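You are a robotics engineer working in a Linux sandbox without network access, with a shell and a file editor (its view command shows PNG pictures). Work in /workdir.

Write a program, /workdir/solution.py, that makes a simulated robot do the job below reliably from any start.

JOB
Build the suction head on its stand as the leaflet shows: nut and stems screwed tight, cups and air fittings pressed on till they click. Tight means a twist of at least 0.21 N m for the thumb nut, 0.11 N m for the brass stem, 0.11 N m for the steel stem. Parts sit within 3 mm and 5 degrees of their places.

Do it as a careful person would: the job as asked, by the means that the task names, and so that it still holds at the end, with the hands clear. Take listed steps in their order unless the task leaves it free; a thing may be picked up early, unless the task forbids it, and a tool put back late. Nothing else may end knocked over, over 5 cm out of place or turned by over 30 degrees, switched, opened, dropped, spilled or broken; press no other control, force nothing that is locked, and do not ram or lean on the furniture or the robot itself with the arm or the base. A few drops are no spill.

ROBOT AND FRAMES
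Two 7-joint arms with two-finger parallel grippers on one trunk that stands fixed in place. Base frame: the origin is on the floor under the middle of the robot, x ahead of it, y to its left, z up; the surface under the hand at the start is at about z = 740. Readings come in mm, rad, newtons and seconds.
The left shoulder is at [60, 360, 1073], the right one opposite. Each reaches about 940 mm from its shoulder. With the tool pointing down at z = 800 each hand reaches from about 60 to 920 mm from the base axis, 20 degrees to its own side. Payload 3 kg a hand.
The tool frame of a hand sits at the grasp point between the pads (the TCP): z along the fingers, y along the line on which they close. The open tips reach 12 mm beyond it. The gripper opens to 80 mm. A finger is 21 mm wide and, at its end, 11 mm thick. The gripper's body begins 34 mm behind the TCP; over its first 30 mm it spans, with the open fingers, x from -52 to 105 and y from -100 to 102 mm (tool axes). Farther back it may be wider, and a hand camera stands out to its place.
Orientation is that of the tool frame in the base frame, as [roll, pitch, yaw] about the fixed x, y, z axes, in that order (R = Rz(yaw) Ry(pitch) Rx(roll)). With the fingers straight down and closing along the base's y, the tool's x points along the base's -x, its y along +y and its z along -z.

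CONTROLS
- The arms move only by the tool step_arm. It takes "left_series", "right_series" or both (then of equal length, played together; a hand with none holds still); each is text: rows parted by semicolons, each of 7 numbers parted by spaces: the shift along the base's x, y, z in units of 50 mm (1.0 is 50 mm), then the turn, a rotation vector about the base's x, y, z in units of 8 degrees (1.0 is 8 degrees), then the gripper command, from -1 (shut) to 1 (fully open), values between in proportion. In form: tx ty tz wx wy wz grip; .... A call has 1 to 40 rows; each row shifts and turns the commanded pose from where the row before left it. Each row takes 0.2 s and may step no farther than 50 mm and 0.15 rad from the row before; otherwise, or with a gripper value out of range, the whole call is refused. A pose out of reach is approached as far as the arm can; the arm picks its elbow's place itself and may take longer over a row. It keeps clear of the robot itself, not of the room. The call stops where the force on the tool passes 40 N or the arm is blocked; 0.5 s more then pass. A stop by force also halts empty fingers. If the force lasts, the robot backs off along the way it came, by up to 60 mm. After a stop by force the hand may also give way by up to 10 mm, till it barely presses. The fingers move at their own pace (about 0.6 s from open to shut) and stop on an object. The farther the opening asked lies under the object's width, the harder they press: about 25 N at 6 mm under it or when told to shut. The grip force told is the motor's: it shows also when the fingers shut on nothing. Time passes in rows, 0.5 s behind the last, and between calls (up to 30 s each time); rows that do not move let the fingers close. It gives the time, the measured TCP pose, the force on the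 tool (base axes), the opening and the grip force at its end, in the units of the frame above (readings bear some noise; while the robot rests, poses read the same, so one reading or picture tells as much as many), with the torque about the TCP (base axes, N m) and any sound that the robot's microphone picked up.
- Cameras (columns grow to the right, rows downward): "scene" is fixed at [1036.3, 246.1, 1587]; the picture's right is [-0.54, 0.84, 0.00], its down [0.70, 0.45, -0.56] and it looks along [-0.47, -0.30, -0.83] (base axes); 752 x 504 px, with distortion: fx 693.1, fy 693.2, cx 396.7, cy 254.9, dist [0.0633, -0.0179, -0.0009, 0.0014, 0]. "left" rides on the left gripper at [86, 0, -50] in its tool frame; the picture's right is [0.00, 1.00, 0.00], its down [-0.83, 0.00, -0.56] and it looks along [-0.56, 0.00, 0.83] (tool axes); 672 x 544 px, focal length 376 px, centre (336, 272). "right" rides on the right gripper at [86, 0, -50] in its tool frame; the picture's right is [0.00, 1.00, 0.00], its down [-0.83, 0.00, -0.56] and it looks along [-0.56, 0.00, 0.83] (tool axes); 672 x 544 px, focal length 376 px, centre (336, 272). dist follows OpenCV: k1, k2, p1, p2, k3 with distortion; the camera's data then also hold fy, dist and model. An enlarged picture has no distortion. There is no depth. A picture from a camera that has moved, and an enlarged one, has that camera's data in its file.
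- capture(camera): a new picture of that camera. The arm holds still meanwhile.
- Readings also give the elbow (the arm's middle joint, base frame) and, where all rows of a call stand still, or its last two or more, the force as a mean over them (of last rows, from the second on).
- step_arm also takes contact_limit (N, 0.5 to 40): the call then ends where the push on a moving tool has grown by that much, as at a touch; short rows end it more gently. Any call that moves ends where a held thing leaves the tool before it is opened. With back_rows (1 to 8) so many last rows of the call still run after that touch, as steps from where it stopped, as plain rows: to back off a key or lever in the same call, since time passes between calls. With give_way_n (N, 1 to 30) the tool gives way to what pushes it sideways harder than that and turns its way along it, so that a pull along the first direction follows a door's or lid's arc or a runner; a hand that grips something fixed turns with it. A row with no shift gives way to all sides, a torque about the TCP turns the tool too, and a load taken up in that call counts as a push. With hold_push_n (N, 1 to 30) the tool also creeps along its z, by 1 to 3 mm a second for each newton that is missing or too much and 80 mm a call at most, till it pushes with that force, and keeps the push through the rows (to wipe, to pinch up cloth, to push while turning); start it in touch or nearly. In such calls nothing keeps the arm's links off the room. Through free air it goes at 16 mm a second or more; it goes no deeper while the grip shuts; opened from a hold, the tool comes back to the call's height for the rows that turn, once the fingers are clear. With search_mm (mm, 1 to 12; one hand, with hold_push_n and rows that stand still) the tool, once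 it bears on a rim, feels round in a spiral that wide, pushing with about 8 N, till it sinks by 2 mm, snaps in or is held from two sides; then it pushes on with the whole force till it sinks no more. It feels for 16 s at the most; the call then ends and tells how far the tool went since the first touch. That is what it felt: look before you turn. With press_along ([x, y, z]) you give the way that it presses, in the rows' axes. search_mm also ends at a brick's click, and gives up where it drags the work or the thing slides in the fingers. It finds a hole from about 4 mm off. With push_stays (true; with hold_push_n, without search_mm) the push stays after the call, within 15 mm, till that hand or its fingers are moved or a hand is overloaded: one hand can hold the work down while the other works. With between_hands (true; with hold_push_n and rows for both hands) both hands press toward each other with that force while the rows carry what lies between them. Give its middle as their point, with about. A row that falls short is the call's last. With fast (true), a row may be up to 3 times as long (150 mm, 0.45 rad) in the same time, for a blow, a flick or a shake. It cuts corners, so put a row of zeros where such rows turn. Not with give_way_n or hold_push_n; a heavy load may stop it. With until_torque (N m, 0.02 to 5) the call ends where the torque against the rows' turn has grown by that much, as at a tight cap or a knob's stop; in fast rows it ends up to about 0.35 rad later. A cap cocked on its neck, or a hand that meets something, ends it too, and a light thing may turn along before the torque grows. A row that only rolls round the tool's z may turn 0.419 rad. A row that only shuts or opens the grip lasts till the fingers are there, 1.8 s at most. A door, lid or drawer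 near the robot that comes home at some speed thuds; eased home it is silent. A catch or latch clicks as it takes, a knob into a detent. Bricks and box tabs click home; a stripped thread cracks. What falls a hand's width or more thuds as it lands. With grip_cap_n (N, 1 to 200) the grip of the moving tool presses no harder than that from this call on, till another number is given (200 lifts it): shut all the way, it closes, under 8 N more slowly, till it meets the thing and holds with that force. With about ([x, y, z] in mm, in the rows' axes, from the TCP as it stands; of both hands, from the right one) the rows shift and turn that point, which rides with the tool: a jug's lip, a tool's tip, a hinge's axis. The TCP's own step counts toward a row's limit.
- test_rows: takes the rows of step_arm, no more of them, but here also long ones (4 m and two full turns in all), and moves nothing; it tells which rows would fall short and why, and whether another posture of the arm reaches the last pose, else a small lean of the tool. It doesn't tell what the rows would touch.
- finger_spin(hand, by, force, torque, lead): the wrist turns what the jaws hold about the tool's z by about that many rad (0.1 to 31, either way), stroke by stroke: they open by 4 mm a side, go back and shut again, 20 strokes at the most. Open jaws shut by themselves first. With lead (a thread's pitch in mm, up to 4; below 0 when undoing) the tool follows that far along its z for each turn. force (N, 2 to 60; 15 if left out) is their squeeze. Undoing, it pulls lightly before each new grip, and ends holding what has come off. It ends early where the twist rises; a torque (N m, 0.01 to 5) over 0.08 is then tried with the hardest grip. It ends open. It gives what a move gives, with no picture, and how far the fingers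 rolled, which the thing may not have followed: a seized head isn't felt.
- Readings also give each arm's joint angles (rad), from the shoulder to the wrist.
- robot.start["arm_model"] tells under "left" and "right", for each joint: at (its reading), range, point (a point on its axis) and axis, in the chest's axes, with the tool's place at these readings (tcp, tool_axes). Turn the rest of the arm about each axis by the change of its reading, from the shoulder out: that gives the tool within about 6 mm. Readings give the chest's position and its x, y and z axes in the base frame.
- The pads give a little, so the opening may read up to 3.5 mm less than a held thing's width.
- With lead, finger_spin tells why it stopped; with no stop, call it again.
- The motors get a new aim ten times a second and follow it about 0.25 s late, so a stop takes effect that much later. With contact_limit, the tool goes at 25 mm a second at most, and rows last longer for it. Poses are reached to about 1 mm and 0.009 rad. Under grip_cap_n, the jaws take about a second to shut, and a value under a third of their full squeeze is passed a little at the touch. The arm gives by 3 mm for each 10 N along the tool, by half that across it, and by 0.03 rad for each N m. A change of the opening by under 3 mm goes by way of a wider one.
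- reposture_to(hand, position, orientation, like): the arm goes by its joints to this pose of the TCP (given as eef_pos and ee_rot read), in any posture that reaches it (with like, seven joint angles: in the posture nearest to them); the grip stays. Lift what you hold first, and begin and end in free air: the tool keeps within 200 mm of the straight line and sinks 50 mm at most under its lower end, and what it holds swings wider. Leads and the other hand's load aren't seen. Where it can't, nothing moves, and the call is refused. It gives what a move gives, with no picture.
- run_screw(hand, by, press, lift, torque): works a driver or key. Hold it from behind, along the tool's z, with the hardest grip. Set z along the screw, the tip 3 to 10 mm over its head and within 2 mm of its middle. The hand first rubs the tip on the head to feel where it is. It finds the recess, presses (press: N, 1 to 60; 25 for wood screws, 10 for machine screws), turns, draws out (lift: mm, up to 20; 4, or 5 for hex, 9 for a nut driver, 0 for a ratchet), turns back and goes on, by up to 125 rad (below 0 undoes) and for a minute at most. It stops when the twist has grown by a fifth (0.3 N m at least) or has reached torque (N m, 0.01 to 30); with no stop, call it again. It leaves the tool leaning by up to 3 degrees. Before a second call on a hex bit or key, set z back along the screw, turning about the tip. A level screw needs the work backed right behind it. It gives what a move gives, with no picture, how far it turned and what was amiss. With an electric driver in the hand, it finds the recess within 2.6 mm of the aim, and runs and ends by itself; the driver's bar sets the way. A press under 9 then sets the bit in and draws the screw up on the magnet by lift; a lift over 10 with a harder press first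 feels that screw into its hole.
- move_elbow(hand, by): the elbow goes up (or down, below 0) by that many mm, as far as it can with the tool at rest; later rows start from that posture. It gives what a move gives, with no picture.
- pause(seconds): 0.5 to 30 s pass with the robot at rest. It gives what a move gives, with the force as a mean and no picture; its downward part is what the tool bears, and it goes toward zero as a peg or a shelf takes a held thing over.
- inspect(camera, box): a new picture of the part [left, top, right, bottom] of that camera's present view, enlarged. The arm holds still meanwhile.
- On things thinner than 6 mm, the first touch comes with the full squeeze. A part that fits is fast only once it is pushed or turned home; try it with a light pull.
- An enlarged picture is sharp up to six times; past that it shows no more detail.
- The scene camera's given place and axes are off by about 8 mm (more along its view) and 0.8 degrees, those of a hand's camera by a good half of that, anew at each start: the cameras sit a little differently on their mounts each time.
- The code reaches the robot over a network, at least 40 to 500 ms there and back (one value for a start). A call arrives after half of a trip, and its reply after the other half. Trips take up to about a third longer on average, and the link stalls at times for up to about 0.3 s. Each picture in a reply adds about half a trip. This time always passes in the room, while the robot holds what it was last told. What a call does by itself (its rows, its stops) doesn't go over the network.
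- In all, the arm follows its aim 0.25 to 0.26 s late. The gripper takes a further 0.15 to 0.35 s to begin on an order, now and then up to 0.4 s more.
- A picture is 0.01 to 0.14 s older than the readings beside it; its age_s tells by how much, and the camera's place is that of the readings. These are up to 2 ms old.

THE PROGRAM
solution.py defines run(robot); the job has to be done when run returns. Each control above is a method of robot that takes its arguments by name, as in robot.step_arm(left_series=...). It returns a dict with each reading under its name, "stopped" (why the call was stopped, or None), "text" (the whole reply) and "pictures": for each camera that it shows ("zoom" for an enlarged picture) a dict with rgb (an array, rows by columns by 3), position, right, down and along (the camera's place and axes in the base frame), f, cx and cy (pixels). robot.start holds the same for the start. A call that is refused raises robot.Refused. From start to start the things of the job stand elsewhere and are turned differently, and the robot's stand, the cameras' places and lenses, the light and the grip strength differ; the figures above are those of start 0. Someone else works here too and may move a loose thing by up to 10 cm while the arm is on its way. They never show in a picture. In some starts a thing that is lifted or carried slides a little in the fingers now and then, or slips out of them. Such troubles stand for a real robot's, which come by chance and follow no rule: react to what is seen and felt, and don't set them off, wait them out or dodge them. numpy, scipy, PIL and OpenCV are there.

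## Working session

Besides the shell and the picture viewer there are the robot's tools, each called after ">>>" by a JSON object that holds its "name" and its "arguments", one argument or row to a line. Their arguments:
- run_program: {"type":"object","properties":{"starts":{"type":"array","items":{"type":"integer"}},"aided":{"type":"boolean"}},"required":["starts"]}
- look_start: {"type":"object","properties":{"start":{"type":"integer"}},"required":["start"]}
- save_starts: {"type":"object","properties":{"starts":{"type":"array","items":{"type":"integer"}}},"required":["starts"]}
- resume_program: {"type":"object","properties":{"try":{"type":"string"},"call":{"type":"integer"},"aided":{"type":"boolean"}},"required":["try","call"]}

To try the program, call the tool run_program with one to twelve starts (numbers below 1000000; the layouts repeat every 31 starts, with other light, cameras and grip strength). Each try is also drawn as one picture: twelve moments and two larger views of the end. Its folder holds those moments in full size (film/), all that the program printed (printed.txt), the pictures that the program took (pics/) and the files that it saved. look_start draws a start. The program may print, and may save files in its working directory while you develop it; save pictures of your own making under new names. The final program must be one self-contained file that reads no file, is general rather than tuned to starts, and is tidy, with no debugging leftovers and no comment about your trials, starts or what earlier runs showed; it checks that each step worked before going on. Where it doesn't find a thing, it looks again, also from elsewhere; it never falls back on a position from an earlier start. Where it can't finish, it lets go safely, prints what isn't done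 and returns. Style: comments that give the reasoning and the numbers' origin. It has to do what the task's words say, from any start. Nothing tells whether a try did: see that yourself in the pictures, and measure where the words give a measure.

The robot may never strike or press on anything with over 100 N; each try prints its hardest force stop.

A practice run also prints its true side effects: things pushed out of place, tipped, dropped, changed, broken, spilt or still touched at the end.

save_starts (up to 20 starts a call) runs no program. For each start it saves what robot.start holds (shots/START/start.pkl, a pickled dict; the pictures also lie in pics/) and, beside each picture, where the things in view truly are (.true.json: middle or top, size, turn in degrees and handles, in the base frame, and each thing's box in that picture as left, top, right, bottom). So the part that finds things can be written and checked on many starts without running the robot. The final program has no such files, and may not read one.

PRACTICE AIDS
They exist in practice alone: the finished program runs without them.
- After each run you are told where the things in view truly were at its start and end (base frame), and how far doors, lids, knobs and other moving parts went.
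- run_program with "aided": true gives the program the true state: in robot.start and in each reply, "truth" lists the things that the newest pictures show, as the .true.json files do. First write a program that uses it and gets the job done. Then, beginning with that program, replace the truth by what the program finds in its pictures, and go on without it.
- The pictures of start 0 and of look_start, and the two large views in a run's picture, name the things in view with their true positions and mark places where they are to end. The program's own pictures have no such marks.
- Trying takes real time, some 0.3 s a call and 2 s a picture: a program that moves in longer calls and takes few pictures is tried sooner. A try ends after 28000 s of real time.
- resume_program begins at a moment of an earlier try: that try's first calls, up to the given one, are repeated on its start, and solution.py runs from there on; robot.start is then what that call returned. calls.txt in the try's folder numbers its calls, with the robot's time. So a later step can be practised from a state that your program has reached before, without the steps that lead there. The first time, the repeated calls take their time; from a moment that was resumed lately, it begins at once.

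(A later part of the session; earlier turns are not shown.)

```bash
cd /workdir; ls; wc -l src/*; cat build.sh; cat src/55_bench.py
```

```text
build.sh
dev
mont.py
pics
runs
shots
solution.py
src
start0
v
    12 src/00_head.py
   345 src/10_geometry.py
   113 src/20_shapes.py
    80 src/25_parts.py
   158 src/30_vision.py
   175 src/35_search.py
    52 src/36_fixtures.py
   118 src/37_finder.py
   222 src/40_arm.py
   105 src/50_space.py
   332 src/55_bench.py
   262 src/60_grips.py
   352 src/70_hands.py
   221 src/80_job.py
  2547 total
#!/bin/bash
# usage: build.sh [extra dev files]
cd /workdir; cat src/*.py > dev/sol.py; cat dev/sol.py "$@" > solution.py
python3 dev/names.py solution.py
# ---------------------------------------------------------------------------
# The bench as it is known, and the looking that keeps it known.
# ---------------------------------------------------------------------------

NO_SHIFT = np.zeros((1, 3))


class Bench:
    # Places and yaws from which a hand's camera, 20 degrees off the vertical, takes in the whole bench.
    # The fingertips then are 360 mm up, a hand's width over the leaflet.
    LOOKOUTS = [([400, -60, 460], 0.0), ([600, 230, 450], -1.57), ([800, -20, 450], -3.13)]

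    def __init__(self, robot):
        self.arms = [Arm(robot, "left"), Arm(robot, "right")]
        self.working = self.arms[0]
        self.table = 740.0  # "about", by the task sheet; measured along with the stand
        self.stand = self.tray = self.leaflet = self.mat = None
        self.bare = np.zeros(Chart.GRID.shape[:2], bool)  # where the mat holds nothing but known things
        self.parts = parts_of_the_job()
        self.swing = 0.0  # pins and dowels have play, so the head can swing about its stud by a degree or two
        self.blocked = []  # tool poses that were tried in vain

    # What is where.

    def other(self, arm):
        return self.arms[arm is self.arms[0]]

    def loose(self):
        return [part for part in self.parts if part.pose and not part.done and all(part is not arm.load for arm in self.arms)]

    def next_part(self):
        return next((part for part in self.parts if not part.done), None)

    def fixed(self):
        return [self.stand, self.tray, self.leaflet] + [part for part in self.parts if part.done]

    def things(self):
        return self.fixed() + self.loose()

    def near(self, thing, within=60):
        return [other for other in self.things() if other is not thing and other.gap(thing.cloud[::5]) < within]

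    def seat(self, part):
        return self.stand.pose @ upright([0, 0, 0], self.swing) @ part.seat

    def swung(self, swing):
        self.swing = swing
        for part in self.parts:
            if part.done:
                part.pose = self.seat(part)

    def workplace(self):
        """The mat in front of the leaflet, as far as a tipped hand reaches; parts may overhang its edge."""
        shoulders = np.min([np.linalg.norm((Chart.GRID - arm.joints.shoulder)[..., :2], axis=2) for arm in self.arms], axis=0)
        return (self.mat > -12) & (self.leaflet.pose.into(Chart.GRID)[..., 1] < 10) & (shoulders < 940)

    def has_failed(self, tool):
        return any(length(tool.p - bad.p) < 12 and abs(tool.R[:, 1] @ bad.R[:, 1]) > 0.9 and tool.axis @ bad.axis > 0.98
                   for bad in self.blocked)

    def toll(self, arm):
        """What it costs a plan to change arms, to bring in one whose camera isn't checked, or one that found no way."""
        return 0.4 * (arm is not self.working) + 0.8 * (not arm.camera.known) + 0.7 * arm.failures

    def places(self, part, tilt=0.0, waiting=()):
        """Free places on the mat for a part, as (cost, pose), cheapest first. Good ones are near, well away from other
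        things and from the mat's edge, in easy reach of a hand that points down, and a hand's width from parts that wait."""
        def clearance(blocked):
            return ndimage.distance_transform_edt(~blocked) * Chart.CELL

        free = clearance(footprint([thing for thing in self.things() if thing is not part]) | ~(self.bare & self.workplace()))
        prices = 0.04 * np.maximum(0, 35 - free) + 0.03 * np.maximum(0, 55 - clearance(footprint([self.stand]))) \
            + 0.04 * np.maximum(0, 50 - self.mat) + 99 * (free < 10)
        if waiting:
            prices += 0.03 * np.maximum(0, 110 - clearance(footprint(waiting)))
        spots = Chart.GRID[::8, ::8][free[::8, ::8] > 14] + UP * self.table
        away = np.linalg.norm((spots - part.middle)[:, :2], axis=1)
        reach = np.min([self.toll(arm) + 0.02 * np.maximum(0, np.linalg.norm((spots - arm.joints.shoulder)[:, :2], axis=1) - 700)
                        for arm in self.arms], axis=0)
        places = []
        for yaw in np.arange(0, 6.2, np.pi / 4) if tilt else np.arange(0, part.period, np.pi / 4) if part.period else [0.0]:
            outline = part.resting(np.zeros(3), yaw, tilt).out(part.shape.cloud[::9])
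            costs = prices[Chart.cells(spots[:, None] + outline)].max(1) + reach + 0.003 * away + 0.5 * (away < 25)
            for _ in range(3 if tilt or part.period else 8):
                if len(costs) and costs.min() < 99:
                    spot = spots[costs.argmin()]
                    places.append((costs.min(), part.resting(spot, yaw, tilt)))
                    costs[np.linalg.norm(spots - spot, axis=1) < 45] = 99
        return sorted(places, key=lambda place: place[0])

    # Getting about.

    def home(self, arm):
        """High in front of the shoulder, out of the other arm's way. Any nearer, and the elbow would swing outward."""
        return Pose([540, 360 * arm.side, self.table + 500], tool_axes(0))

    def go(self, arm, goal, onward=None):
        """Brings a hand to a pose by a free way, with the other one at home."""
        self.go_home(self.other(arm))
        self.working = arm
        self.travel(arm, goal, onward)

    def go_over(self, arm, tool, way):
        """To the free end of the way to a tool pose. If the arm can't do that, the next plan avoids the pose."""
        try:
            self.go(arm, tool.shifted(way), tool)
        except NoWay:
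            self.blocked.append(tool)
            arm.failures += 1
            raise

    def send(self, arm, tool, way, opening):
        """Brings an empty hand to its work; if that is its first, by way of checking its camera."""
        if not arm.camera.known:
            self.calibrate(arm, [])
        arm.order = opening
        self.go_over(arm, tool, way)

    def go_home(self, arm):
        if length(arm.pose.p - self.home(arm).p) > 30:
            self.travel(arm, self.home(arm))

    def travel(self, arm, goal, onward=None):
        poses = Space(self, arm).route(goal, onward)
        if poses is None or (abs(arm.angles[2]) > 0.6 and arm.angles[1] > 0.3):
            # The elbow has drifted to one side; on top, it leaves the arm the most room.
            arm.call("move_elbow", hand=arm.name, by=100)
            note("elbow", arm.angles, poses is None, arm.stopped)
            poses = Space(self, arm).route(goal, onward)
        if poses is None and self.unwind(arm, goal):
            poses = Space(self, arm).route(goal, onward)
        if poses is None:
            raise NoWay(f"there is no free way for the {arm.name} hand")
        if not arm.follow(poses + [goal]):
            raise Setback(f"the {arm.name} hand was stopped on its way: {arm.stopped}")
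        if length(arm.pose.p - goal.p) > 8:
            raise NoWay(f"the {arm.name} hand fell short")

    def unwind(self, arm, goal):
        """The joints drift as the tool turns. High in front of the shoulder there is room to take up
        the usual posture again, if possible with the tool turned as at the goal already."""
        shoulder, space = arm.joints.shoulder * [1, 1, 0], Space(self, arm)
        toward = Pose(shoulder + 540 * level(bearing(goal.p - shoulder)) + UP * (self.table + 370), goal.R)
        for pose in (toward, Pose([540, 150 * arm.side, self.table + 400], tool_axes(-0.6 * arm.side))):
            poses = space.route(pose) if space.reaches(pose) else None
            if poses is not None and arm.follow(poses + [pose]):
                arm.call("reposture_to", hand=arm.name, position=pose.p.tolist(), like=arm.joints.solve(pose).tolist(),
                         orientation=Rotation.from_matrix(pose.R).as_euler("xyz").tolist())
                note("unwound", arm.angles, arm.pose.p, arm.stopped)
                return True
        return False

    # Looking.

    def lookouts(self, aside=0.0):
        return [staring(np.array(place) + [0, aside, self.table], 0, pitched(yaw, 0.25)) for place, yaw in self.LOOKOUTS]

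    def first_look(self, aside):
        """Finds the fixtures and then the parts. Till then the hands stay above anything that a bench may hold."""
        (left, right), views = self.arms, []
        for arm in self.arms:
            arm.move(arm.pose.raised(max(0.0, self.table + 390 - arm.pose.p[2])), 40)
        right.move(self.home(right), 45)
        for pose in self.lookouts(aside)[::-1 if aside > 0 else 1]:
            left.follow(line(left.pose, pose, 45) + [pose] * 2)
            views.append(left.panorama())
        if not (left.camera.balance(views) and self.find_fixtures(views)):
            raise Lost("the stand and the leaflet are nowhere to be seen")
        self.calibrate(left, views)
        self.survey(views, self.workplace())

    def find_fixtures(self, views):
        camera = views[0].camera
        camera.error = Pose()
        stand = find_stand(views, self.table)
        share = stand and fit_with_camera(stand, views, [15, 15, 4, 0, 0, 0.1], camera)
        note("stand", share)
        leaflet = find_leaflet(views, stand) if stand and share > 0.6 else None
        if leaflet is None:
            return False
        share = fit(leaflet, views, [15, 15, 0, 0, 0, 0.1], (16, 12, 8, 5, 3, 2))
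        note("leaflet", share, leaflet.pose.p, leaflet.pose.yaw)
        # Its pale edges tell its place to about 3 mm, and a touch would move it: it counts as standing that much nearer.
        leaflet.pose = leaflet.pose @ Pose([0, -3, 0])
        self.stand, self.leaflet, self.tray = stand, leaflet, Thing(TRAY, stand.pose @ TRAY_ON_BENCH)
        self.table = stand.pose.p[2]
        self.mat = mat_outline(views, self.table)
        return True

    def viewpoint(self, arm, point, distance, yaw, pitch, space):
        """A free pose from which the camera looks at a point, as near to the wish as can be; None if there is none."""
        for more, turned, tipped in sorted(itertools.product((0, 40, 90), np.arange(-3, 3.1, 0.3), (0, 0.3, -0.3, 0.6)),
                                           key=lambda c: c[0] / 80 + abs(c[1]) + 1.5 * abs(c[2])):
            pose = staring(point, distance + more, pitched(yaw + turned, pitch + tipped))
            if arm.joints.may_reach(pose) and space.lowest(pose) > 85 and space.hand_gap(pose, 80) > 20 \
                    and space.reaches(pose) and in_sight(point[None], (pose @ LENS).p, [self.leaflet])[0]:
                return pose
        return None

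    def go_if_free(self, arm, pose):
        """One place to look from is as good as the next, so those without a way to them are left out."""
        arm.order = arm.order if arm.load else 80.0
        try:
            self.go(arm, pose)
        except NoWay:
            return False
        return True

    def calibrate(self, arm, views):
        """The camera's mount is off by some mm. Seen from all round, the stand stays put only if that is allowed for."""
        seat, space = self.stand.pose.out([0, 0, SEAT_TOP]), Space(self, arm)
        ahead = bearing(seat - arm.joints.shoulder)
        first = arm is self.arms[0]
        for yaw, pitch in ((-3.0, 0.0), (-2.0, 0.7), (-1.0, 0.0), (0.2, 0.0), (1.4, 0.5)):
            pose = self.viewpoint(arm, seat, 170, ahead + yaw * arm.side, pitch, space)
            if pose and self.go_if_free(arm, pose):
                views = views + [arm.view(seat, 110)]
                if not first and len(views) < 4:
                    views.append(arm.view())
        if len(views) < 5 or not (first or arm.camera.balance(views[1:4:2])):
            raise Setback(f"the {arm.name} camera doesn't get to see the stand")
        freedom = [5, 5, 4, 0, 0, 0.02] if first else [0.5, 0.5, 0.3, 0, 0, 0.002]
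        stand, others = Thing(STAND, self.stand.pose), self.near(self.stand)
        if not first:
            fit_with_camera(stand, views, freedom, arm.camera, others)
        share = fit(stand, views, freedom, (4, 3, 2, 1.5, 1, 0.7, 0.5, 0.4), others, [arm.camera])
        note("calibrated", arm.name, share, stand.pose.p, stand.pose.yaw, arm.camera.shift, arm.camera.error.p)
        if share < 0.6:
            raise Setback(f"the {arm.name} camera's pictures of the stand don't agree")
        for part in self.loose():
            part.pose = part.pose.raised(stand.pose.p[2] - self.table)
        arm.camera.known, self.stand.pose, self.table = True, stand.pose, stand.pose.p[2]
        self.tray.pose = self.stand.pose @ TRAY_ON_BENCH

    def views_of(self, spot, distance, size):
        """Pictures of a place, so many mm across, from up to three sides; by the other arm if this one can't get there."""
        views = []
        for arm in sorted(self.arms, key=self.toll):
            ahead, space = bearing(spot - arm.joints.shoulder), Space(self, arm)
            for yaw in (-2.7, -1.0, 0.7)[::-1 if arm.angles[6] > -0.8 else 1]:
                pose = self.viewpoint(arm, spot, distance, ahead + yaw * arm.side, 0.15, space)
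                if pose and not arm.camera.known:
                    self.calibrate(arm, [])
                if pose and self.go_if_free(arm, pose):
                    views.append(arm.view(spot, size))
            if views:
                break
        return views

    def stand_on_support(self, part):
        """A part that stands has its foot at the height of what is under it, which is known better than pictures tell."""
        if part.pose.tilt < 0.01:
            plumb = part.pose.out(part.shape.middle * [1, 1, 0]) + UP * np.arange(5, -5, -0.1)[:, None]
            solid = np.min([plumb[:, 2] - self.table] + [thing.distance(plumb) for thing in self.near(part, 10)], axis=0) < 0.05
            if solid.any() and not solid[0]:
                part.pose = part.pose.raised(plumb[solid.argmax(), 2] - part.pose.p[2])

    def survey(self, views, region):
        """Forgets the parts in the region that are no longer where they were, and looks for all that are missing:
        the plain ones first, so that they are ruled out for the rest."""
        if not views:
            raise NoWay("no hand gets to where it could look")
        for part in self.loose():
            if region[Chart.cells(part.middle)] \
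                    and best_match(part.shape, [part.pose], square(3, 1.5), views, 2, self.near(part))[0] < 0.65 * part.sure:
                note("gone", part.name)
                part.forget()
        for part in (self.parts[k] for k in (2, 0, 1, 4, 5, 8, 7, 9, 10, 6, 3)):
            if part.pose is None:
                score, pose = Finder(views, self.things(), self.table, region).search(part)
                note("search", part.name, score, pose and pose.p, pose and pose.tilt)
                if score > 0.8 * part.sure:
                    part.pose = pose
                    self.stand_on_support(part)
        seen = Chart.layers(views, "mat", self.table).max(0)
        bare = ndimage.binary_closing((seen.filled(0) > 0.5) | footprint(self.things(), 8), iterations=3)
        self.bare = np.where(region & ~np.ma.getmaskarray(seen), bare, self.bare)

    def look_round(self, spot):
        """Someone may move a thing by 100 mm (task sheet); one that fell seldom gets farther."""
        spot = np.array([*spot[:2], self.table + 15])
        views = self.views_of(spot, 280, 320)
        if views:
            self.survey(views, self.workplace() & (np.linalg.norm((Chart.GRID - spot)[..., :2], axis=2) < 135))

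    def look_all_over(self):
        arm = self.arms[0]
        self.survey([arm.panorama() for pose in self.lookouts() if self.go_if_free(arm, pose)], self.workplace())

    def find_at_seat(self, part, views):
        """Looks for a part on or in its seat, anywhere from home to just about to enter."""
        seat, others = self.seat(part), [other for other in self.fixed() if other is not part]
        poses = [seat @ upright([0, 0, 0], yaw) for yaw in (np.arange(0, np.pi, 0.2) if part.period == np.pi else [0.0])]
        shifts = np.concatenate([square(3, 1.5) + UP * height for height in np.arange(0, part.entry + 2, 1.5)])
        thing = Thing(part.shape, best_match(part.shape, poses, shifts, views, 2, others)[1])
        share = fit(thing, views, [1.5, 1.5, 2, 0, 0, 0.05 * bool(part.period)], others=others)
        score = likeness(thing, NO_SHIFT, views, 1, others)[0]
        note("at seat?", part.name, thing.pose.p - seat.p, wrap(thing.pose.yaw - seat.yaw), share, score)
        return thing.pose if score > 0.7 * part.sure and share > 0.55 else None

    def at_seat(self, part):
        off = part.pose.p - self.seat(part).p
        return part.pose.tilt < 0.01 and length(off[:2]) < 5 and -3 < off[2] < part.entry + 3

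    def seek(self, part):
        """Looks where it was last, then all over, then at one piece of the bench after the other from nearer by."""
        seated = Thing(part.shape, self.seat(part))
        if part.last_place is not None and length((part.last_place - seated.middle)[:2]) < 25:
            part.pose = self.find_at_seat(part, self.views_of(seated.middle, 190, 2.2 * part.shape.radius + 40))
        if part.last_place is not None and part.pose is None:
            self.look_round(part.last_place)
        if part.pose is None:
            self.look_all_over()
        for spot in Chart.GRID[20::85, 20::85][ndimage.binary_dilation(self.workplace(), iterations=20)[20::85, 20::85]]:
            if part.pose is None:
                self.look_round(spot)
        if part.pose is None:
            raise Lost(f"the {part.name} is nowhere to be seen")

    def examine(self, part):
        """How a part lies that doesn't stand has to be measured from close by and from several sides."""
        views = self.views_of(part.middle, 170 + part.shape.radius, 2.2 * part.shape.radius + 40)
        others, before = self.near(part), part.pose
        part.pose = best_match(part.shape, [part.pose], square(6, 1.5), views, 2, others)[1]
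        share = fit(part, views, [3, 3, 3, 0.2, 0.2, 0.2], (3, 2, 1.5, 1, 0.7, 0.5, 0.4), others)
        score = likeness(part, NO_SHIFT, views, 1, others)[0]
        note("examined", part.name, part.pose.p - before.p, before.tilt, part.pose.tilt, share, score)
        part.examined = True
        if score < 0.7 * part.sure:
            part.miss()
```

```bash
cd /workdir; cat src/80_job.py
```

```text
# ---------------------------------------------------------------------------
# The job: what to do next, and what to do when a step has failed.
# ---------------------------------------------------------------------------

class Job:
    SETBACKS = 12  # for each part
    STEPS = 40

    def __init__(self, robot):
        self.bench = Bench(robot)
        self.hands = Hands(self.bench)

    def in_the_way(self, part):
        """A loose part that has to go first: it lies on this one or at its seat, or could not be reached afterward."""
        bench = self.bench
        seated = Thing(part.shape, bench.seat(part))
        zone = footprint([seated], 6)
        for other in bench.loose():
            if other is part:
                continue
            on_it = other.gap(part.cloud) < 2.5 and other.middle[2] > part.cloud[:, 2].min() + 4
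            if on_it or zone[Chart.cells(other.cloud)].any():
                return other
            now, then = (Planner(bench, other, bench.fixed() + more) for more in ([], [seated]))
            if not then.can_hold(moving_grips(other), other.pose, 1.5) and now.can_hold(moving_grips(other), other.pose, 1.5):
                return other
        return None

    def hindrances(self, part, grips, goals):
        """The loose parts for which alone there is no plan, the nearest to the hand first."""
        plan = Planner(self.bench, part, self.bench.fixed()).plan(grips, goals) if self.bench.loose() != [part] else None
        if plan is None:
            return []
        hands = [(plan.grip.tool(pose, stance.spin).shifted(shift), stance.opening)
                 for pose, stance in ((part.skewed(plan.skew), plan.take), (plan.goal, plan.leave))
                 for shift in [0 * UP] + shifts_along(stance.way)]
        gaps = []
        for other in self.bench.loose():
            space = Space(self.bench, plan.arm, [other])
            gap = min(Hand(opening).gap(tool, other.cloud, 5) for tool, opening in hands)
            if other is not part and (gap < 2 or not space.reaches(hands[0][0])):
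                gaps.append((gap, other))
        return [other for _, other in sorted(gaps, key=lambda pair: pair[0])]

    def next_places(self, part, waiting):
        """Where a part may go next, as lists of goals, the best list first. A part is stood up where it can,
        and if its turn has come, then at a place from which it can be mounted. Else it is laid on its side."""
        bench, places = self.bench, functools.partial(self.bench.places, part, waiting=waiting)
        if part.pose.tilt < 2.2 or not len(part.topples):
            if part is bench.next_part():
                planner, seat = Planner(bench, part), [(0.0, bench.seat(part))]
                yield [(cost, place) for cost, place in places() if planner.plan_from(place, mounting_grips(part), seat)]
            yield places()
        if part.pose.tilt > 0.5 and part.leeway > 0.25:
            yield from (places(share * part.leeway) for share in (0.5, 1))
        if part.pose.tilt > 0.5 and len(part.topples):
            # The hand can turn it by little more than a right angle; let go a bit short, it drops on its side.
            for short in (0.0, 0.3, 0.55):
                yield places(part.topples[0] + short) if part.pose.tilt > 2.2 or not short else []

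    def set_aside(self, part, waiting=()):
        """Puts a part on a free place in easy reach."""
        bench = self.bench
        if part.pose.tilt > 0.01 and not part.examined:
            return bench.examine(part)
        planner = Planner(bench, part)
        for goals in self.next_places(part, waiting):
            plan = planner.plan(moving_grips(part), goals)
            note("aside", part.name, len(goals), plan and (plan.arm.name, round(plan.cost, 2), plan.grip.local.axis, plan.grip.local.p, plan.goal.p, round(plan.goal.tilt, 2), plan.skew, plan.take[2:]))
            if plan:
                return self.hands.take(part, plan) and self.hands.put_down(part, plan)
            others = [other for other in self.hindrances(part, moving_grips(part), goals) if other not in waiting]
            if others:
                return self.set_aside(others[0], (*waiting, part))
        shove = None if bench.at_seat(part) else planner.shove()
        note("shove", part.name, shove and (shove[0].name, shove[1].p, shove[1].axis, shove[2]))
        if shove:
            return self.hands.shove(part, *shove)
        others = [other for other in bench.near(part) if other in bench.loose() and other not in waiting]
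        if others:
            return self.set_aside(min(others, key=lambda other: other.gap(part.cloud)), (*waiting, part))
        part.forget()
        bench.blocked.clear()
        raise Setback(f"there is no way to grip the {part.name}")

    def advance(self, part):
        """One step toward having the part in its place."""
        bench = self.bench
        for other in bench.parts:
            if other is not part and other.pose is None and other.last_place is not None:
                # A part that has just been lost may lie in the way, or on the place thought to be free.
                bench.look_round(other.last_place)
                other.last_place = None
        if part.pose is None:
            cover = [other for other in bench.loose() if other.pose.tilt > 0.01]
            return self.set_aside(cover[0]) if cover and part.last_place is None else bench.seek(part)
        if (part.twist or part.clicks) and bench.at_seat(part):
            return self.finish(part)
        other = self.in_the_way(part)
        if other or part.pose.tilt > 0.01:
            return self.set_aside(other, (part,)) if other else self.set_aside(part)
        goals = [(0.0, bench.seat(part))]
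        plan = Planner(bench, part).plan(mounting_grips(part), goals)
        note("plan", part.name, plan and (plan.arm.name, round(plan.cost, 2), plan.grip.local.axis, plan.grip.along, plan.grip.local.p, plan.take[2:], plan.leave[2:]))
        if plan is None:
            others = self.hindrances(part, mounting_grips(part), goals)
            self.set_aside(others[0], (part,)) if others else self.set_aside(part)
        elif self.hands.take(part, plan):
            self.hands.mount(part, plan)

    def finish(self, part):
        """A part that is on its thread or in its hole already may be fast there; pulling it would lift the whole head."""
        seat = self.bench.seat(part)
        part.clicked &= part.pose.p[2] < seat.p[2] + 2.5
        if part.clicked:
            part.pose, part.done = seat, True
            return
        plan = Planner(self.bench, part).plan_from(seat, mounting_grips(part), [(0.0, seat)])
        if plan is None:
            raise Setback(f"there is no way to grip the {part.name} at its seat")
        if self.hands.grasp(part, plan):
            self.hands.fasten(part, plan, plan.arm.pose.raised(seat.p[2] - part.pose.p[2]))

    def recover(self):
        """Gets the hand out and empty: a part that it still holds is set down on a free place, or else where it was."""
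        bench, arm = self.bench, self.bench.working
        if arm.load and arm.hover is not None and self.hands.has_caught(arm):
            part = arm.load
            self.hands.let_go(arm, arm.plan.leave.opening)
            part.pose = bench.seat(part)
            part.forget()
        self.hands.withdraw(arm)
        if arm.load:
            part, plan = arm.load, arm.plan
            leave = Planner(bench, part).leave(arm, plan.grip, plan.take.spin, bench.places(part, round(plan.goal.tilt, 2)))
            self.hands.put_down(part, Plan(arm, plan.grip, plan.take, *(leave or (plan.take, arm.origin))))

    def persist(self, step, done, aim):
        """Repeats a step till it is done, recovering from each setback."""
        setbacks, troubled = 0, False
        for _ in range(self.STEPS):
            try:
                if troubled:
                    self.recover()
                troubled = False
                if done():
                    return
                checkpoint(self, "step " + aim)
                step()
            except Setback as setback:
                note("SETBACK", setback)
                setbacks, troubled = setbacks + setback.weight, True
                if setbacks >= self.SETBACKS:
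                    raise
        raise Setback(f"there are too many steps to {aim}")

    def centre(self):
        """The play of the pins lets the head's tip swing by about as much as is allowed, so it is left in the middle."""
        bench, cup = self.bench, self.bench.parts[8]
        planner, across = Planner(bench, cup), (0.0, np.pi)
        for grip, arm in itertools.product(mounting_grips(cup), sorted(bench.arms, key=bench.toll)):
            stance = planner.best_stance(arm, grip, cup.pose, across)
            if stance and any(self.hands.centre(Plan(arm, grip, stance, stance, cup.pose), beyond) for beyond in (0, 0.6, 0.6, 0)):
                return
            if stance:
                break
        print(f"The head stays {np.degrees(bench.swing):.1f} degrees off the stand's line.")

    def inspect(self):
        """A last look from three sides at the cups and fittings. Any that doesn't sit right counts as not done."""
        bench = self.bench
        views = bench.views_of(bench.stand.pose.out([105, 0, 100]), 250, 200)
        for pair in (bench.parts[7:9], bench.parts[9:]) if views else ():
            poses = [bench.find_at_seat(part, views) for part in pair]
            for part, pose, twin in zip(pair, poses, poses[::-1]):
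                if pose is None or length(pose.p - part.pose.p) > 3:
                    part.forget()
                elif twin and pose.p[2] > twin.p[2] + 1 and not part.doubted:
                    # Short of its click a part stands 1.5 mm higher; the pictures tell that to about 0.3 mm.
                    part.done, part.clicked, part.doubted = False, False, True

    def build(self):
        bench, asides = self.bench, itertools.cycle((0, 100, -40))
        self.persist(lambda: bench.first_look(next(asides)), lambda: bench.arms[0].camera.known, "find the stand")
        self.assemble()

    def mount_all(self):
        for part in self.bench.parts:
            self.persist(lambda: self.advance(part), lambda: part.done, f"mount the {part.name}")

    def assemble(self):
        for _ in range(3):
            self.mount_all()
            checkpoint(self, "end")
            try:
                self.centre()
            except Setback:
                self.recover()
            self.inspect()
            if self.bench.next_part() is None:
                return

    def stand_back(self):
        """Whatever has happened, the hands end empty and clear."""
        for step in (self.recover, self.recover, *(functools.partial(self.bench.go_home, arm) for arm in self.bench.arms)):
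            try:
                step()
            except Setback as setback:
                print(f"While standing back: {setback}.")


def run(robot):
    job = Job(robot)
    try:
        job.build()
    except Setback as setback:
        print(f"Giving up: {setback}.")
    if job.bench.stand:
        job.stand_back()
    undone = [part.name for part in job.bench.parts if not part.done]
    print("Not done: " + ", ".join(undone) if undone else "The suction head is built.")
```

```bash
cd /workdir; cat src/60_grips.py src/50_space.py
```

```text
# ---------------------------------------------------------------------------
# Choosing a grip that is free both where the part is and where it is to go.
# ---------------------------------------------------------------------------

HOVER = 50.0  # so far above a grip the camera has the part near the middle of its picture


class Grip:
    """The tool's pose on a part that has spin 0, and the width between the pads."""

    def __init__(self, local, width, cost, along=0.0, thin=False):
        self.local, self.width, self.cost, self.along, self.thin = local, width, cost, along, thin
        self.endwise = abs(local.R[2, 1]) > 0.5

    def tool(self, pose, spin):
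        return pose @ upright([self.along, 0, 0], spin) @ self.local

    def suits(self, part):
        """The pads meet the part before anything else of the hand does, and cover enough of it."""
        points = self.tool(Pose(), np.pi / 2 * (part.shape is FLANGE)).into(part.shape.cloud)
        touching = np.abs(np.abs(points[:, 1]) - self.width / 2) < 1.0
        held = points[touching & under_pads(points, 2.5), 1]
        return held.min(initial=0) < 0 < held.max(initial=0) and Hand(self.width + 4).gap(Pose(), points, 5) > 1


def under_pads(points, margin):
    return (np.abs(points[:, 0]) < 10.5 - margin) & (points[:, 2] > -5.5 + margin) & (points[:, 2] < 12 - margin)


def band_grip(band, pitch, offset, cost):
    """The pads on one of a part's bands, the hand tipped about the closing line and set off to one side."""
    along, lowest, width = band
    tool, heights = Pose([offset, 0, 0], pitched(0, pitch)), np.arange(-20, 20, 0.1)
    tool = tool.raised(lowest - heights[under_pads(tool.into(heights[:, None] * UP), 0)].min(initial=20))
    if abs(pitch) < 1.2:
        # A tipped finger's corner must stay above what the part stands on.
        tool = tool.raised(max(0.0, 1.3 - Hand(0).lowest(tool, fingers_only=True)))
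    return Grip(tool, width, cost, along, 0 < lowest < 2)


@functools.lru_cache(None)
def band_grips(part, pitches, offsets=(0, 3, -3, 6, -6, 8, -8, 9.5, -9.5, 11, -11)):
    """Cheapest first. Tipped with the camera's side up, the hand has more room and a steeper view than the other way."""
    grips = [band_grip(band, pitch, offset, 0.5 * rank + 2.5 * abs(pitch) + 0.3 * (pitch < 0) + 0.12 * abs(offset))
             for (rank, band), pitch, offset in itertools.product(enumerate(part.bands), pitches, offsets)
             if (band[1] < 0) == (abs(pitch) > np.pi / 2)]
    return sorted((grip for grip in grips if grip.suits(part)), key=lambda grip: grip.cost)


@functools.lru_cache(None)
def end_grips(part):
    """A lying part between its two ends, for where there is no room beside it."""
    height = part.shape.cloud[:, 2].max()
    grips = [Grip(Pose([above, aside, height / 2], [[0, 0, -1], [-side, 0, 0], [0, side, 0]]), height, 3 + 0.12 * (above + abs(aside)))
             for above, aside, side in itertools.product((0, 3, 5, 7, 9), (0, 4, -4, 8, -8), (1, -1))]
    return sorted((grip for grip in grips if grip.suits(part)), key=lambda grip: grip.cost)


def mounting_grips(part):
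    """What is screwed on has to lie along the tool's z. Between the cups only a hand tipped far over has room."""
    if part.twist:
        return band_grips(part, (0,), (0,))
    grips = band_grips(part, (0, 0.15, -0.15, 0.3, -0.3, 0.45) + (0.85, 0.95, 1.05) * (part.shape is FITTING))
    # A finger that came down on the tool arm would keep a fitting from going home.
    return [grip for grip in grips if part.shape is not FITTING or Hand(0).lowest(grip.local, True) > part.entry + 2.5]


def moving_grips(part):
    """To set a lying part up, the hand is tipped one way as it takes it and the other way as it sets it down."""
    if part.pose.tilt < 0.5:
        return band_grips(part, (0, 0.15, -0.15, 0.3, -0.3, 0.45, -0.45, 0.6, 0.75, 0.9))
    grips = band_grips(part, tuple(side * pitch for pitch in np.arange(0.3, 2.9, 0.05) for side in (1, -1)))
    return grips + end_grips(part) if part.pose.lying else grips


# The hand at one end of a plan: turned by spin about the part's axis, and opened so far. The way is the shift
# from there to free air: it goes up, and then perhaps out to the side.
Stance = collections.namedtuple("Stance", "cost spin opening way")


class Plan:
    """Which arm takes a part with which grip, and how it stands at the part and at the goal."""

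    def __init__(self, arm, grip, take, leave, goal, skew=0.0):
        self.arm, self.grip, self.take, self.leave, self.goal, self.skew = arm, grip, take, leave, goal, skew
        self.cost = grip.cost + take.cost + leave.cost

    def turned(self, pose):
        """The part's pose at a goal: it is turned about its axis by what the two stances differ."""
        return pose @ upright([0, 0, 0], self.leave.spin - self.take.spin)


def shifts_along(way):
    """The gap to what a part stands on is left aside by counting from 4 mm up."""
    up, out = way * UP, way * [1, 1, 0]
    return [UP * height for height in (4, 15, 28) if height < way[2]] \
        + [up + out * share for share in ((0, 0.15, 0.3, 0.6, 1) if out.any() else (0,))]


class Planner:
    SPINS = np.arange(24) * np.pi / 12

    def __init__(self, bench, part, things=None):
        self.bench, self.part = bench, part
        self.things = [thing for thing in things or bench.things() if thing is not part]
        # The same questions come up again and again.
        self.space, self.room, self.best_stance = map(functools.lru_cache(None), (self.space, self.room, self.best_stance))
        # Where there is no room to grip a lying rod square, the fingers may turn it as they shut. A disc would turn away.
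        skews = (0.3, -0.3, 0.5, -0.5) if part.pose.lying and part.shape in (BRASS_STEM, STEEL_STEM, FITTING) else ()
        self.skews = {part.pose: 0.0} | {part.skewed(skew): skew for skew in skews}
        self.screens = [thing for thing in self.things if thing.gap(part.cloud[::9]) < 70]

    def spins(self, grip, pose):
        """The tool arm is gripped across; a part that doesn't stand is gripped with the closing line level."""
        if self.part.shape is ARM:
            return [0.0, np.pi]
        if abs(np.sin(pose.tilt)) < 0.25:
            return [] if grip.endwise else self.SPINS
        return bearing(pose.R[2]) + np.array([0, 0.3, -0.3, 0.6, -0.6] if grip.endwise else [0, np.pi])

    def space(self, arm, pose):
        return Space(self.bench, arm, self.things, pose.p)

    def ways(self, tool):
        """With their prices: straight up; or, for a hand tipped by over 45 degrees, just off the seat and then back."""
        yield 0.0, UP * max(HOVER, self.part.entry + 15)
        if tool.axis[2] > -0.7:
            yield 1.0, UP * (self.part.entry + 4) - 70 * unit(tool.axis * [1, 1, 0])

    def room(self, grip, pose, spin):
        """The stance with the most room for the hand and the part on their way; None where there is none."""
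        space, tool, skew, found = self.space(self.bench.working, pose), grip.tool(pose, spin), self.skews.get(pose), []
        cloud = self.part.cloud if skew else pose.out(self.part.shape.cloud)
        for play, price in ((14, 0.6), (22, 0.3), (32, 0)) if skew else ((4, 1.5), (7, 0.6), (14, 0)):
            opening = min(grip.width + play, 80)
            if space.hand_gap(tool, opening, 2) < 1.0:
                break
            for toll, way in self.ways(tool):
                shifts = shifts_along(way)
                gap = min(space.hand_gap(tool.shifted(shift), opening, 6) for shift in shifts)
                own = min(Hand(opening).gap(tool.shifted(shift), cloud, 3.5) for shift in [0 * UP] + shifts[:3])
                if gap > 1.2 and own > 1.5 and all(Thing(self.part.shape, pose.shifted(shift)).gap(space.cloud) > -1
                                                   for shift in shifts if shift[2] > self.part.entry + 3):
                    found.append(Stance(price + toll + 0.4 * max(0, 5 - min(gap, own + 2)), spin, opening, way))
                    break
        best = min(found, key=lambda stance: stance.cost, default=None)
        if best and skew is not None:
            # Before it is taken, the part is to be seen from the way's end.
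            seen = in_sight(cloud[::len(cloud) // 20], (tool.shifted(best.way) @ LENS).p, self.screens).mean()
            best = best._replace(cost=best.cost + 4 * max(0.0, 0.8 - seen))
        return best

    def best_stance(self, arm, grip, pose, spins=None):
        """The best way for this arm to have the part there, at one of the spins or at any; None if there is none."""
        choices, best = [], None
        for spin in spins or self.spins(grip, pose):
            tool = grip.tool(pose, spin)
            if tool.axis[2] < -0.3 and arm.joints.may_reach(tool) and not self.bench.has_failed(tool):
                # The middle of the wrist's range lies 0.78 rad to the inside of the arm's direction.
                aside = wrap(yaw_and_lean(tool.R)[0] - bearing(tool.p - arm.joints.shoulder) + 0.78 * arm.side)
                # The camera is best on the side of the tool arm's hub.
                blind = self.part.shape is ARM and abs(wrap(spin)) > 1
                choices.append((0.06 * aside ** 2 + 0.5 * (1 + tool.axis[2]) + 0.3 * blind, spin, tool))
        for cost, spin, tool in sorted(choices, key=lambda choice: choice[0]):
            space = self.space(arm, pose)
            stance = None if best and cost >= best.cost - 0.05 else self.room(grip, pose, spin)
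            if stance and (not best or cost + stance.cost < best.cost):
                # The elbow may drift, so an arm that passes within 35 mm of things costs more.
                room = space.arm_room(tool)
                cost += stance.cost + 0.04 * max(0.0, 35 - room)
                if room > 8 and (not best or cost < best.cost) and space.reaches(tool.shifted(stance.way).raised(30)):
                    best = stance._replace(cost=cost)
        return best

    def clears_table(self, grip, pose):
        """A quick first test, which holds for any place on the table."""
        tools = (grip.tool(pose, spin) for spin in self.spins(grip, pose)[:5])
        return any(tool.axis[2] < -0.3 and Hand(grip.width + 4).lowest(tool) > self.bench.table + 1 for tool in tools)

    def can_hold(self, grips, pose, dearest=np.inf):
        stances = (self.best_stance(arm, grip, pose) for grip in grips for arm in self.bench.arms)
        return any(stance and stance.cost < dearest for stance in stances)

    def leave(self, arm, grip, spin, goals, dearest=np.inf):
        """The cheapest of the goals for a part held like that, as (stance, goal); None if there is none."""
        best = None
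        for cost, goal in goals:
            if cost < dearest - 0.2:
                # With holes to line up, the turn at the goal follows from the turn at the start.
                keyed = self.part.period and goal.tilt < 0.01
                stance = self.best_stance(arm, grip, goal, tuple(spin + np.arange(0, 6.2, self.part.period)) if keyed else None)
                if stance and cost + stance.cost < dearest:
                    dearest = cost + stance.cost
                    best = (stance._replace(cost=dearest), goal)
        return best

    def plan(self, grips, goals):
        """The cheapest plan to bring the part to one of the goals, given as (cost, pose); None if there is none."""
        grips = [grip for grip in grips if goals and self.clears_table(grip, self.part.pose) and self.clears_table(grip, goals[0][1])]
        for start, skew in self.skews.items() if grips else ():
            free = not skew or Thing(self.part.shape, start.raised(3)).gap(self.space(self.bench.working, start).cloud) > 0
            plan = self.plan_from(start, grips, goals) if free else None
            if plan:
                return plan
        return None

    def plan_from(self, start, grips, goals):
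        best, least = None, min(cost for cost, _ in goals)
        for grip, arm in itertools.product(grips, self.bench.arms):
            toll = self.bench.toll(arm)
            spare = best.cost - grip.cost - toll if best else np.inf
            # A single goal is the seat. There is least room there, so it is tried first.
            if spare < least + 0.3 or len(goals) == 1 and not self.part.period and not self.leave(arm, grip, 0, goals, spare):
                continue
            for spins in [(spin,) for spin in self.spins(grip, start)] if self.part.period else [None]:
                take = spare > least + 0.3 and self.best_stance(arm, grip, start, spins)
                leave = take and self.leave(arm, grip, take.spin, goals, spare - take.cost)
                if leave:
                    best = Plan(arm, grip, take._replace(cost=take.cost + toll), *leave, self.skews.get(start, 0.0))
                    spare = best.cost - grip.cost - toll
        return best


    # Where no grip is free, the shut fingers push the part over the mat to where one is.

    def pushed(self, point, push):
        """Where the part gets. Pushed off its middle, it turns too: its friction is spread over its whole face."""
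        points = self.part.pose.out(self.part.shape.points)
        centre, spread = points.mean(0), points[:, :2].var(0).sum()
        lever = np.cross(point - centre, unit(push))[2]
        share = spread / (spread + lever ** 2)
        return self.part.pose.turned(UP * share * length(push) * lever / spread, centre).shifted(push * share)

    def pusher(self, point, push):
        """An arm, and its pose 5 mm short of the part with the tips 3 mm over the table; None where there is no room."""
        hand, cloud = Hand(0), self.part.cloud
        for pitch, spin, arm in itertools.product((0, 0.3, -0.3, 0.6), np.arange(4) * np.pi / 2, sorted(self.bench.arms, key=self.bench.toll)):
            tool, space = Pose(point, pitched(bearing(push) + spin, pitch)), self.space(arm, self.part.pose)
            tool = tool.raised(cloud[:, 2].min() + 3 - hand.lowest(tool))
            while min(hand.gap(tool.raised(height), cloud, 6) for height in (0, 15, 30)) < 5:
                tool = tool.shifted(-unit(push))
            shifts = shifts_along(UP * HOVER) + [push * share for share in np.linspace(0, 1, 7)]
            if not self.bench.has_failed(tool) and all(space.hand_gap(tool.shifted(shift), 0, 3) > 2 for shift in shifts) \
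                    and all(space.reaches(tool.shifted(shift)) for shift in (0 * UP, push, UP * 80)):
                return arm, tool
        return None

    def shove(self):
        """The shortest push after which the part can be gripped, as (arm, tool, push, goal); None if there is none."""
        part, cloud = self.part, self.space(self.bench.working, self.part.pose).cloud
        centre, gap = part.pose.out(part.shape.points.mean(0)), min(5, part.gap(cloud) - 0.5)
        lines, alone = [(centre, level(angle)) for angle in self.SPINS], Planner(self.bench, part, self.bench.fixed())
        if part.shape is ARM:
            lines = [(centre + part.pose.R[:, 0] * along, part.pose.R[:, 1] * side) for along in (0, -30, -55, 30, 60) for side in (1, -1)]
        for distance, (point, way) in itertools.product((30, 45, 60, 80), lines):
            poses = [self.pushed(point, way * distance * share) for share in (0.2, 0.4, 0.6, 0.8, 1)]
            if all(Thing(part.shape, pose).gap(cloud) > gap for pose in poses) and self.bench.mat[Chart.cells(poses[-1].p)] > 25:
                pusher = self.pusher(point, way * (distance + 5))
                if pusher and alone.can_hold(moving_grips(part), poses[-2], 3.5):
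                    return *pusher, way * (distance + 5), poses[-1]
        return None

# ---------------------------------------------------------------------------
# Free space: how near a pose comes to things, and ways from one pose to another.
# ---------------------------------------------------------------------------

class Space:
    """What one arm has to keep clear of, as it is known now."""

    FAR = 30.0  # gaps are told up to this width
    LOW = 78.0  # this height clears any loose part (64 mm at most), also one that isn't where it was seen
    TRAVEL_GAP = 20.0  # over half a row's step, so that nothing is passed through between two rows

    def __init__(self, bench, arm, things=None, around=None):
        """The other arm counts as at home: it is sent there before this one moves."""
        self.arm, self.table, self.leaflet, self.stand = arm, bench.table, bench.leaflet, bench.stand
        self.cloud = np.concatenate([thing.cloud for thing in things or bench.things()])
        self.tops = np.concatenate([thing.cloud[::3] for thing in things or bench.things() if thing is not bench.leaflet])
        if around is not None:
            self.cloud = self.cloud[np.linalg.norm(self.cloud[:, :2] - around[:2], axis=1) < 230]
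        other = bench.other(arm)
        balls, radii, _ = other.joints.body(other.joints.solve(bench.home(other)))
        # The robot lets no arm come nearer than 120 mm to the other's shoulder.
        self.balls, self.radii = np.r_[balls, [other.joints.shoulder]], np.r_[radii, 120]

    def hand_gap(self, tool, width, most=FAR):
        hand = Hand(width)
        return min(hand.lowest(tool) - self.table, hand.gap(tool, self.cloud, most))

    def thing_gap(self, thing):
        return min(self.FAR, thing.gap(self.cloud), thing.cloud[:, 2].min() - self.table)

    def arm_gap(self, angles):
        centres, radii, count = self.arm.joints.body(angles)
        apart = np.linalg.norm(centres[:, None] - self.balls, axis=2) - radii[:, None] - self.radii
        wall = WALL - self.stand.pose.into(centres)[:, 1] - radii
        gaps = [apart.min(), wall.min()]
        for centre, radius, leaflet in zip(centres[:count], radii, self.leaflet.distance(centres[:count])):
            gaps += [leaflet - radius, centre[2] - radius - self.table]
            if centre[2] - radius < self.table + 170:  # the finished head is 143 mm high
                gaps.append(np.linalg.norm(self.tops - centre, axis=1).min() - radius)
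        return min(gaps)

    def arm_room(self, tool):
        """How far the arm keeps from the wall, the things on the bench and the other arm; below 0 if out of reach."""
        angles = self.arm.joints.solve(tool) if self.arm.joints.may_reach(tool) else None
        return -1.0 if angles is None else self.arm_gap(angles)

    def reaches(self, tool):
        return self.arm_room(tool) > 8

    def gap(self, tool):
        """For the hand as it is now, with its load."""
        gap = self.hand_gap(tool, max(self.arm.width, self.arm.order))
        return min(gap, self.thing_gap(Thing(self.arm.load.shape, tool @ self.arm.hold))) if self.arm.load else gap

    def allows(self, poses, onward=None):
        """Straight above its two ends a way may pass close to things. The elbow drifts along it,
        and has to end so that the arm has room at the onward pose too."""
        ends = [(end, min(6, self.gap(end) - 1)) for end in (self.arm.pose, poses[-1])]
        angles = self.arm.angles
        arm_gap = min(5, self.arm_gap(angles) - 1)
        for pose in poses:
            angles = self.arm.joints.solve(pose, angles)
            need = min(gap + 0.3 * length((pose.p - end.p)[:2]) + 40 * length(turn_of(pose.R @ end.R.T)) for end, gap in ends)
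            if angles is None or self.arm_gap(angles) < arm_gap or self.gap(pose) < min(need, self.TRAVEL_GAP):
                return False
        angles = self.arm.joints.solve(onward, angles) if onward else angles
        return not onward or angles is not None and self.arm_gap(angles) > 6

    def lowest(self, tool):
        """Height of the lowest point of the hand and its load above the table."""
        load = [(tool @ self.arm.hold).out(self.arm.load.shape.cloud)[:, 2].min()] if self.arm.load else []
        return min([Hand(self.arm.width).lowest(tool)] + load) - self.table

    def sagging(self, poses):
        """A load that slips should not fall far, so its way is let down wherever there is room."""
        poses, heights = [self.arm.pose] + poses, []
        for pose in poses:
            least = max(end.p[2] - 0.7 * length((end.p - pose.p)[:2]) for end in (poses[0], poses[-1]))
            while pose.p[2] - 10 > least and self.lowest(pose) - 10 > self.LOW and self.gap(pose.raised(-10)) > self.TRAVEL_GAP + 5:
                pose = pose.raised(-10)
            heights.append(pose.p[2])
        # Rising by 30 mm, a row that goes 36 mm across stays under the 50 mm allowed.
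        rows = np.arange(len(poses))
        heights = (np.array(heights) - 30 * np.abs(rows - rows[:, None])).max(1)
        sagging = [pose.raised(min(0.0, height - pose.p[2])) for pose, height in zip(poses, heights)][1:]
        return sagging if self.allows(sagging) else poses[1:]

    def route(self, goal, onward=None, step=36):
        """Up, across and down, as low as may be."""
        start = self.arm.pose
        for height in (0, self.LOW, 130, 175, 230, 300, 360):
            if height == 0 and length(goal.p[:2] - start.p[:2]) > 30:
                continue
            a, b = (end.raised(max(0.0, height - self.lowest(end))) for end in (start, goal))
            # The last choice is by a place in front of the shoulder, where the wrist is free to turn.
            detour = Pose([520, 130 * self.arm.side, max(a.p[2], b.p[2])], tool_axes(-0.6 * self.arm.side))
            for corners, long_way in (([a, b], False), ([a, b], True), ([a, detour, b], False)):
                legs = zip([start] + corners, corners + [goal])
                poses = [pose for c, d in legs if c is not d and (length(c.p - d.p) > 0.1 or c.R.tolist() != d.R.tolist())
                         for pose in line(c, d, step, long_way and c is a and d is b)]
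                if self.allows(poses or [goal], onward):
                    return self.sagging(poses) if poses and self.arm.load else poses
        return None
```

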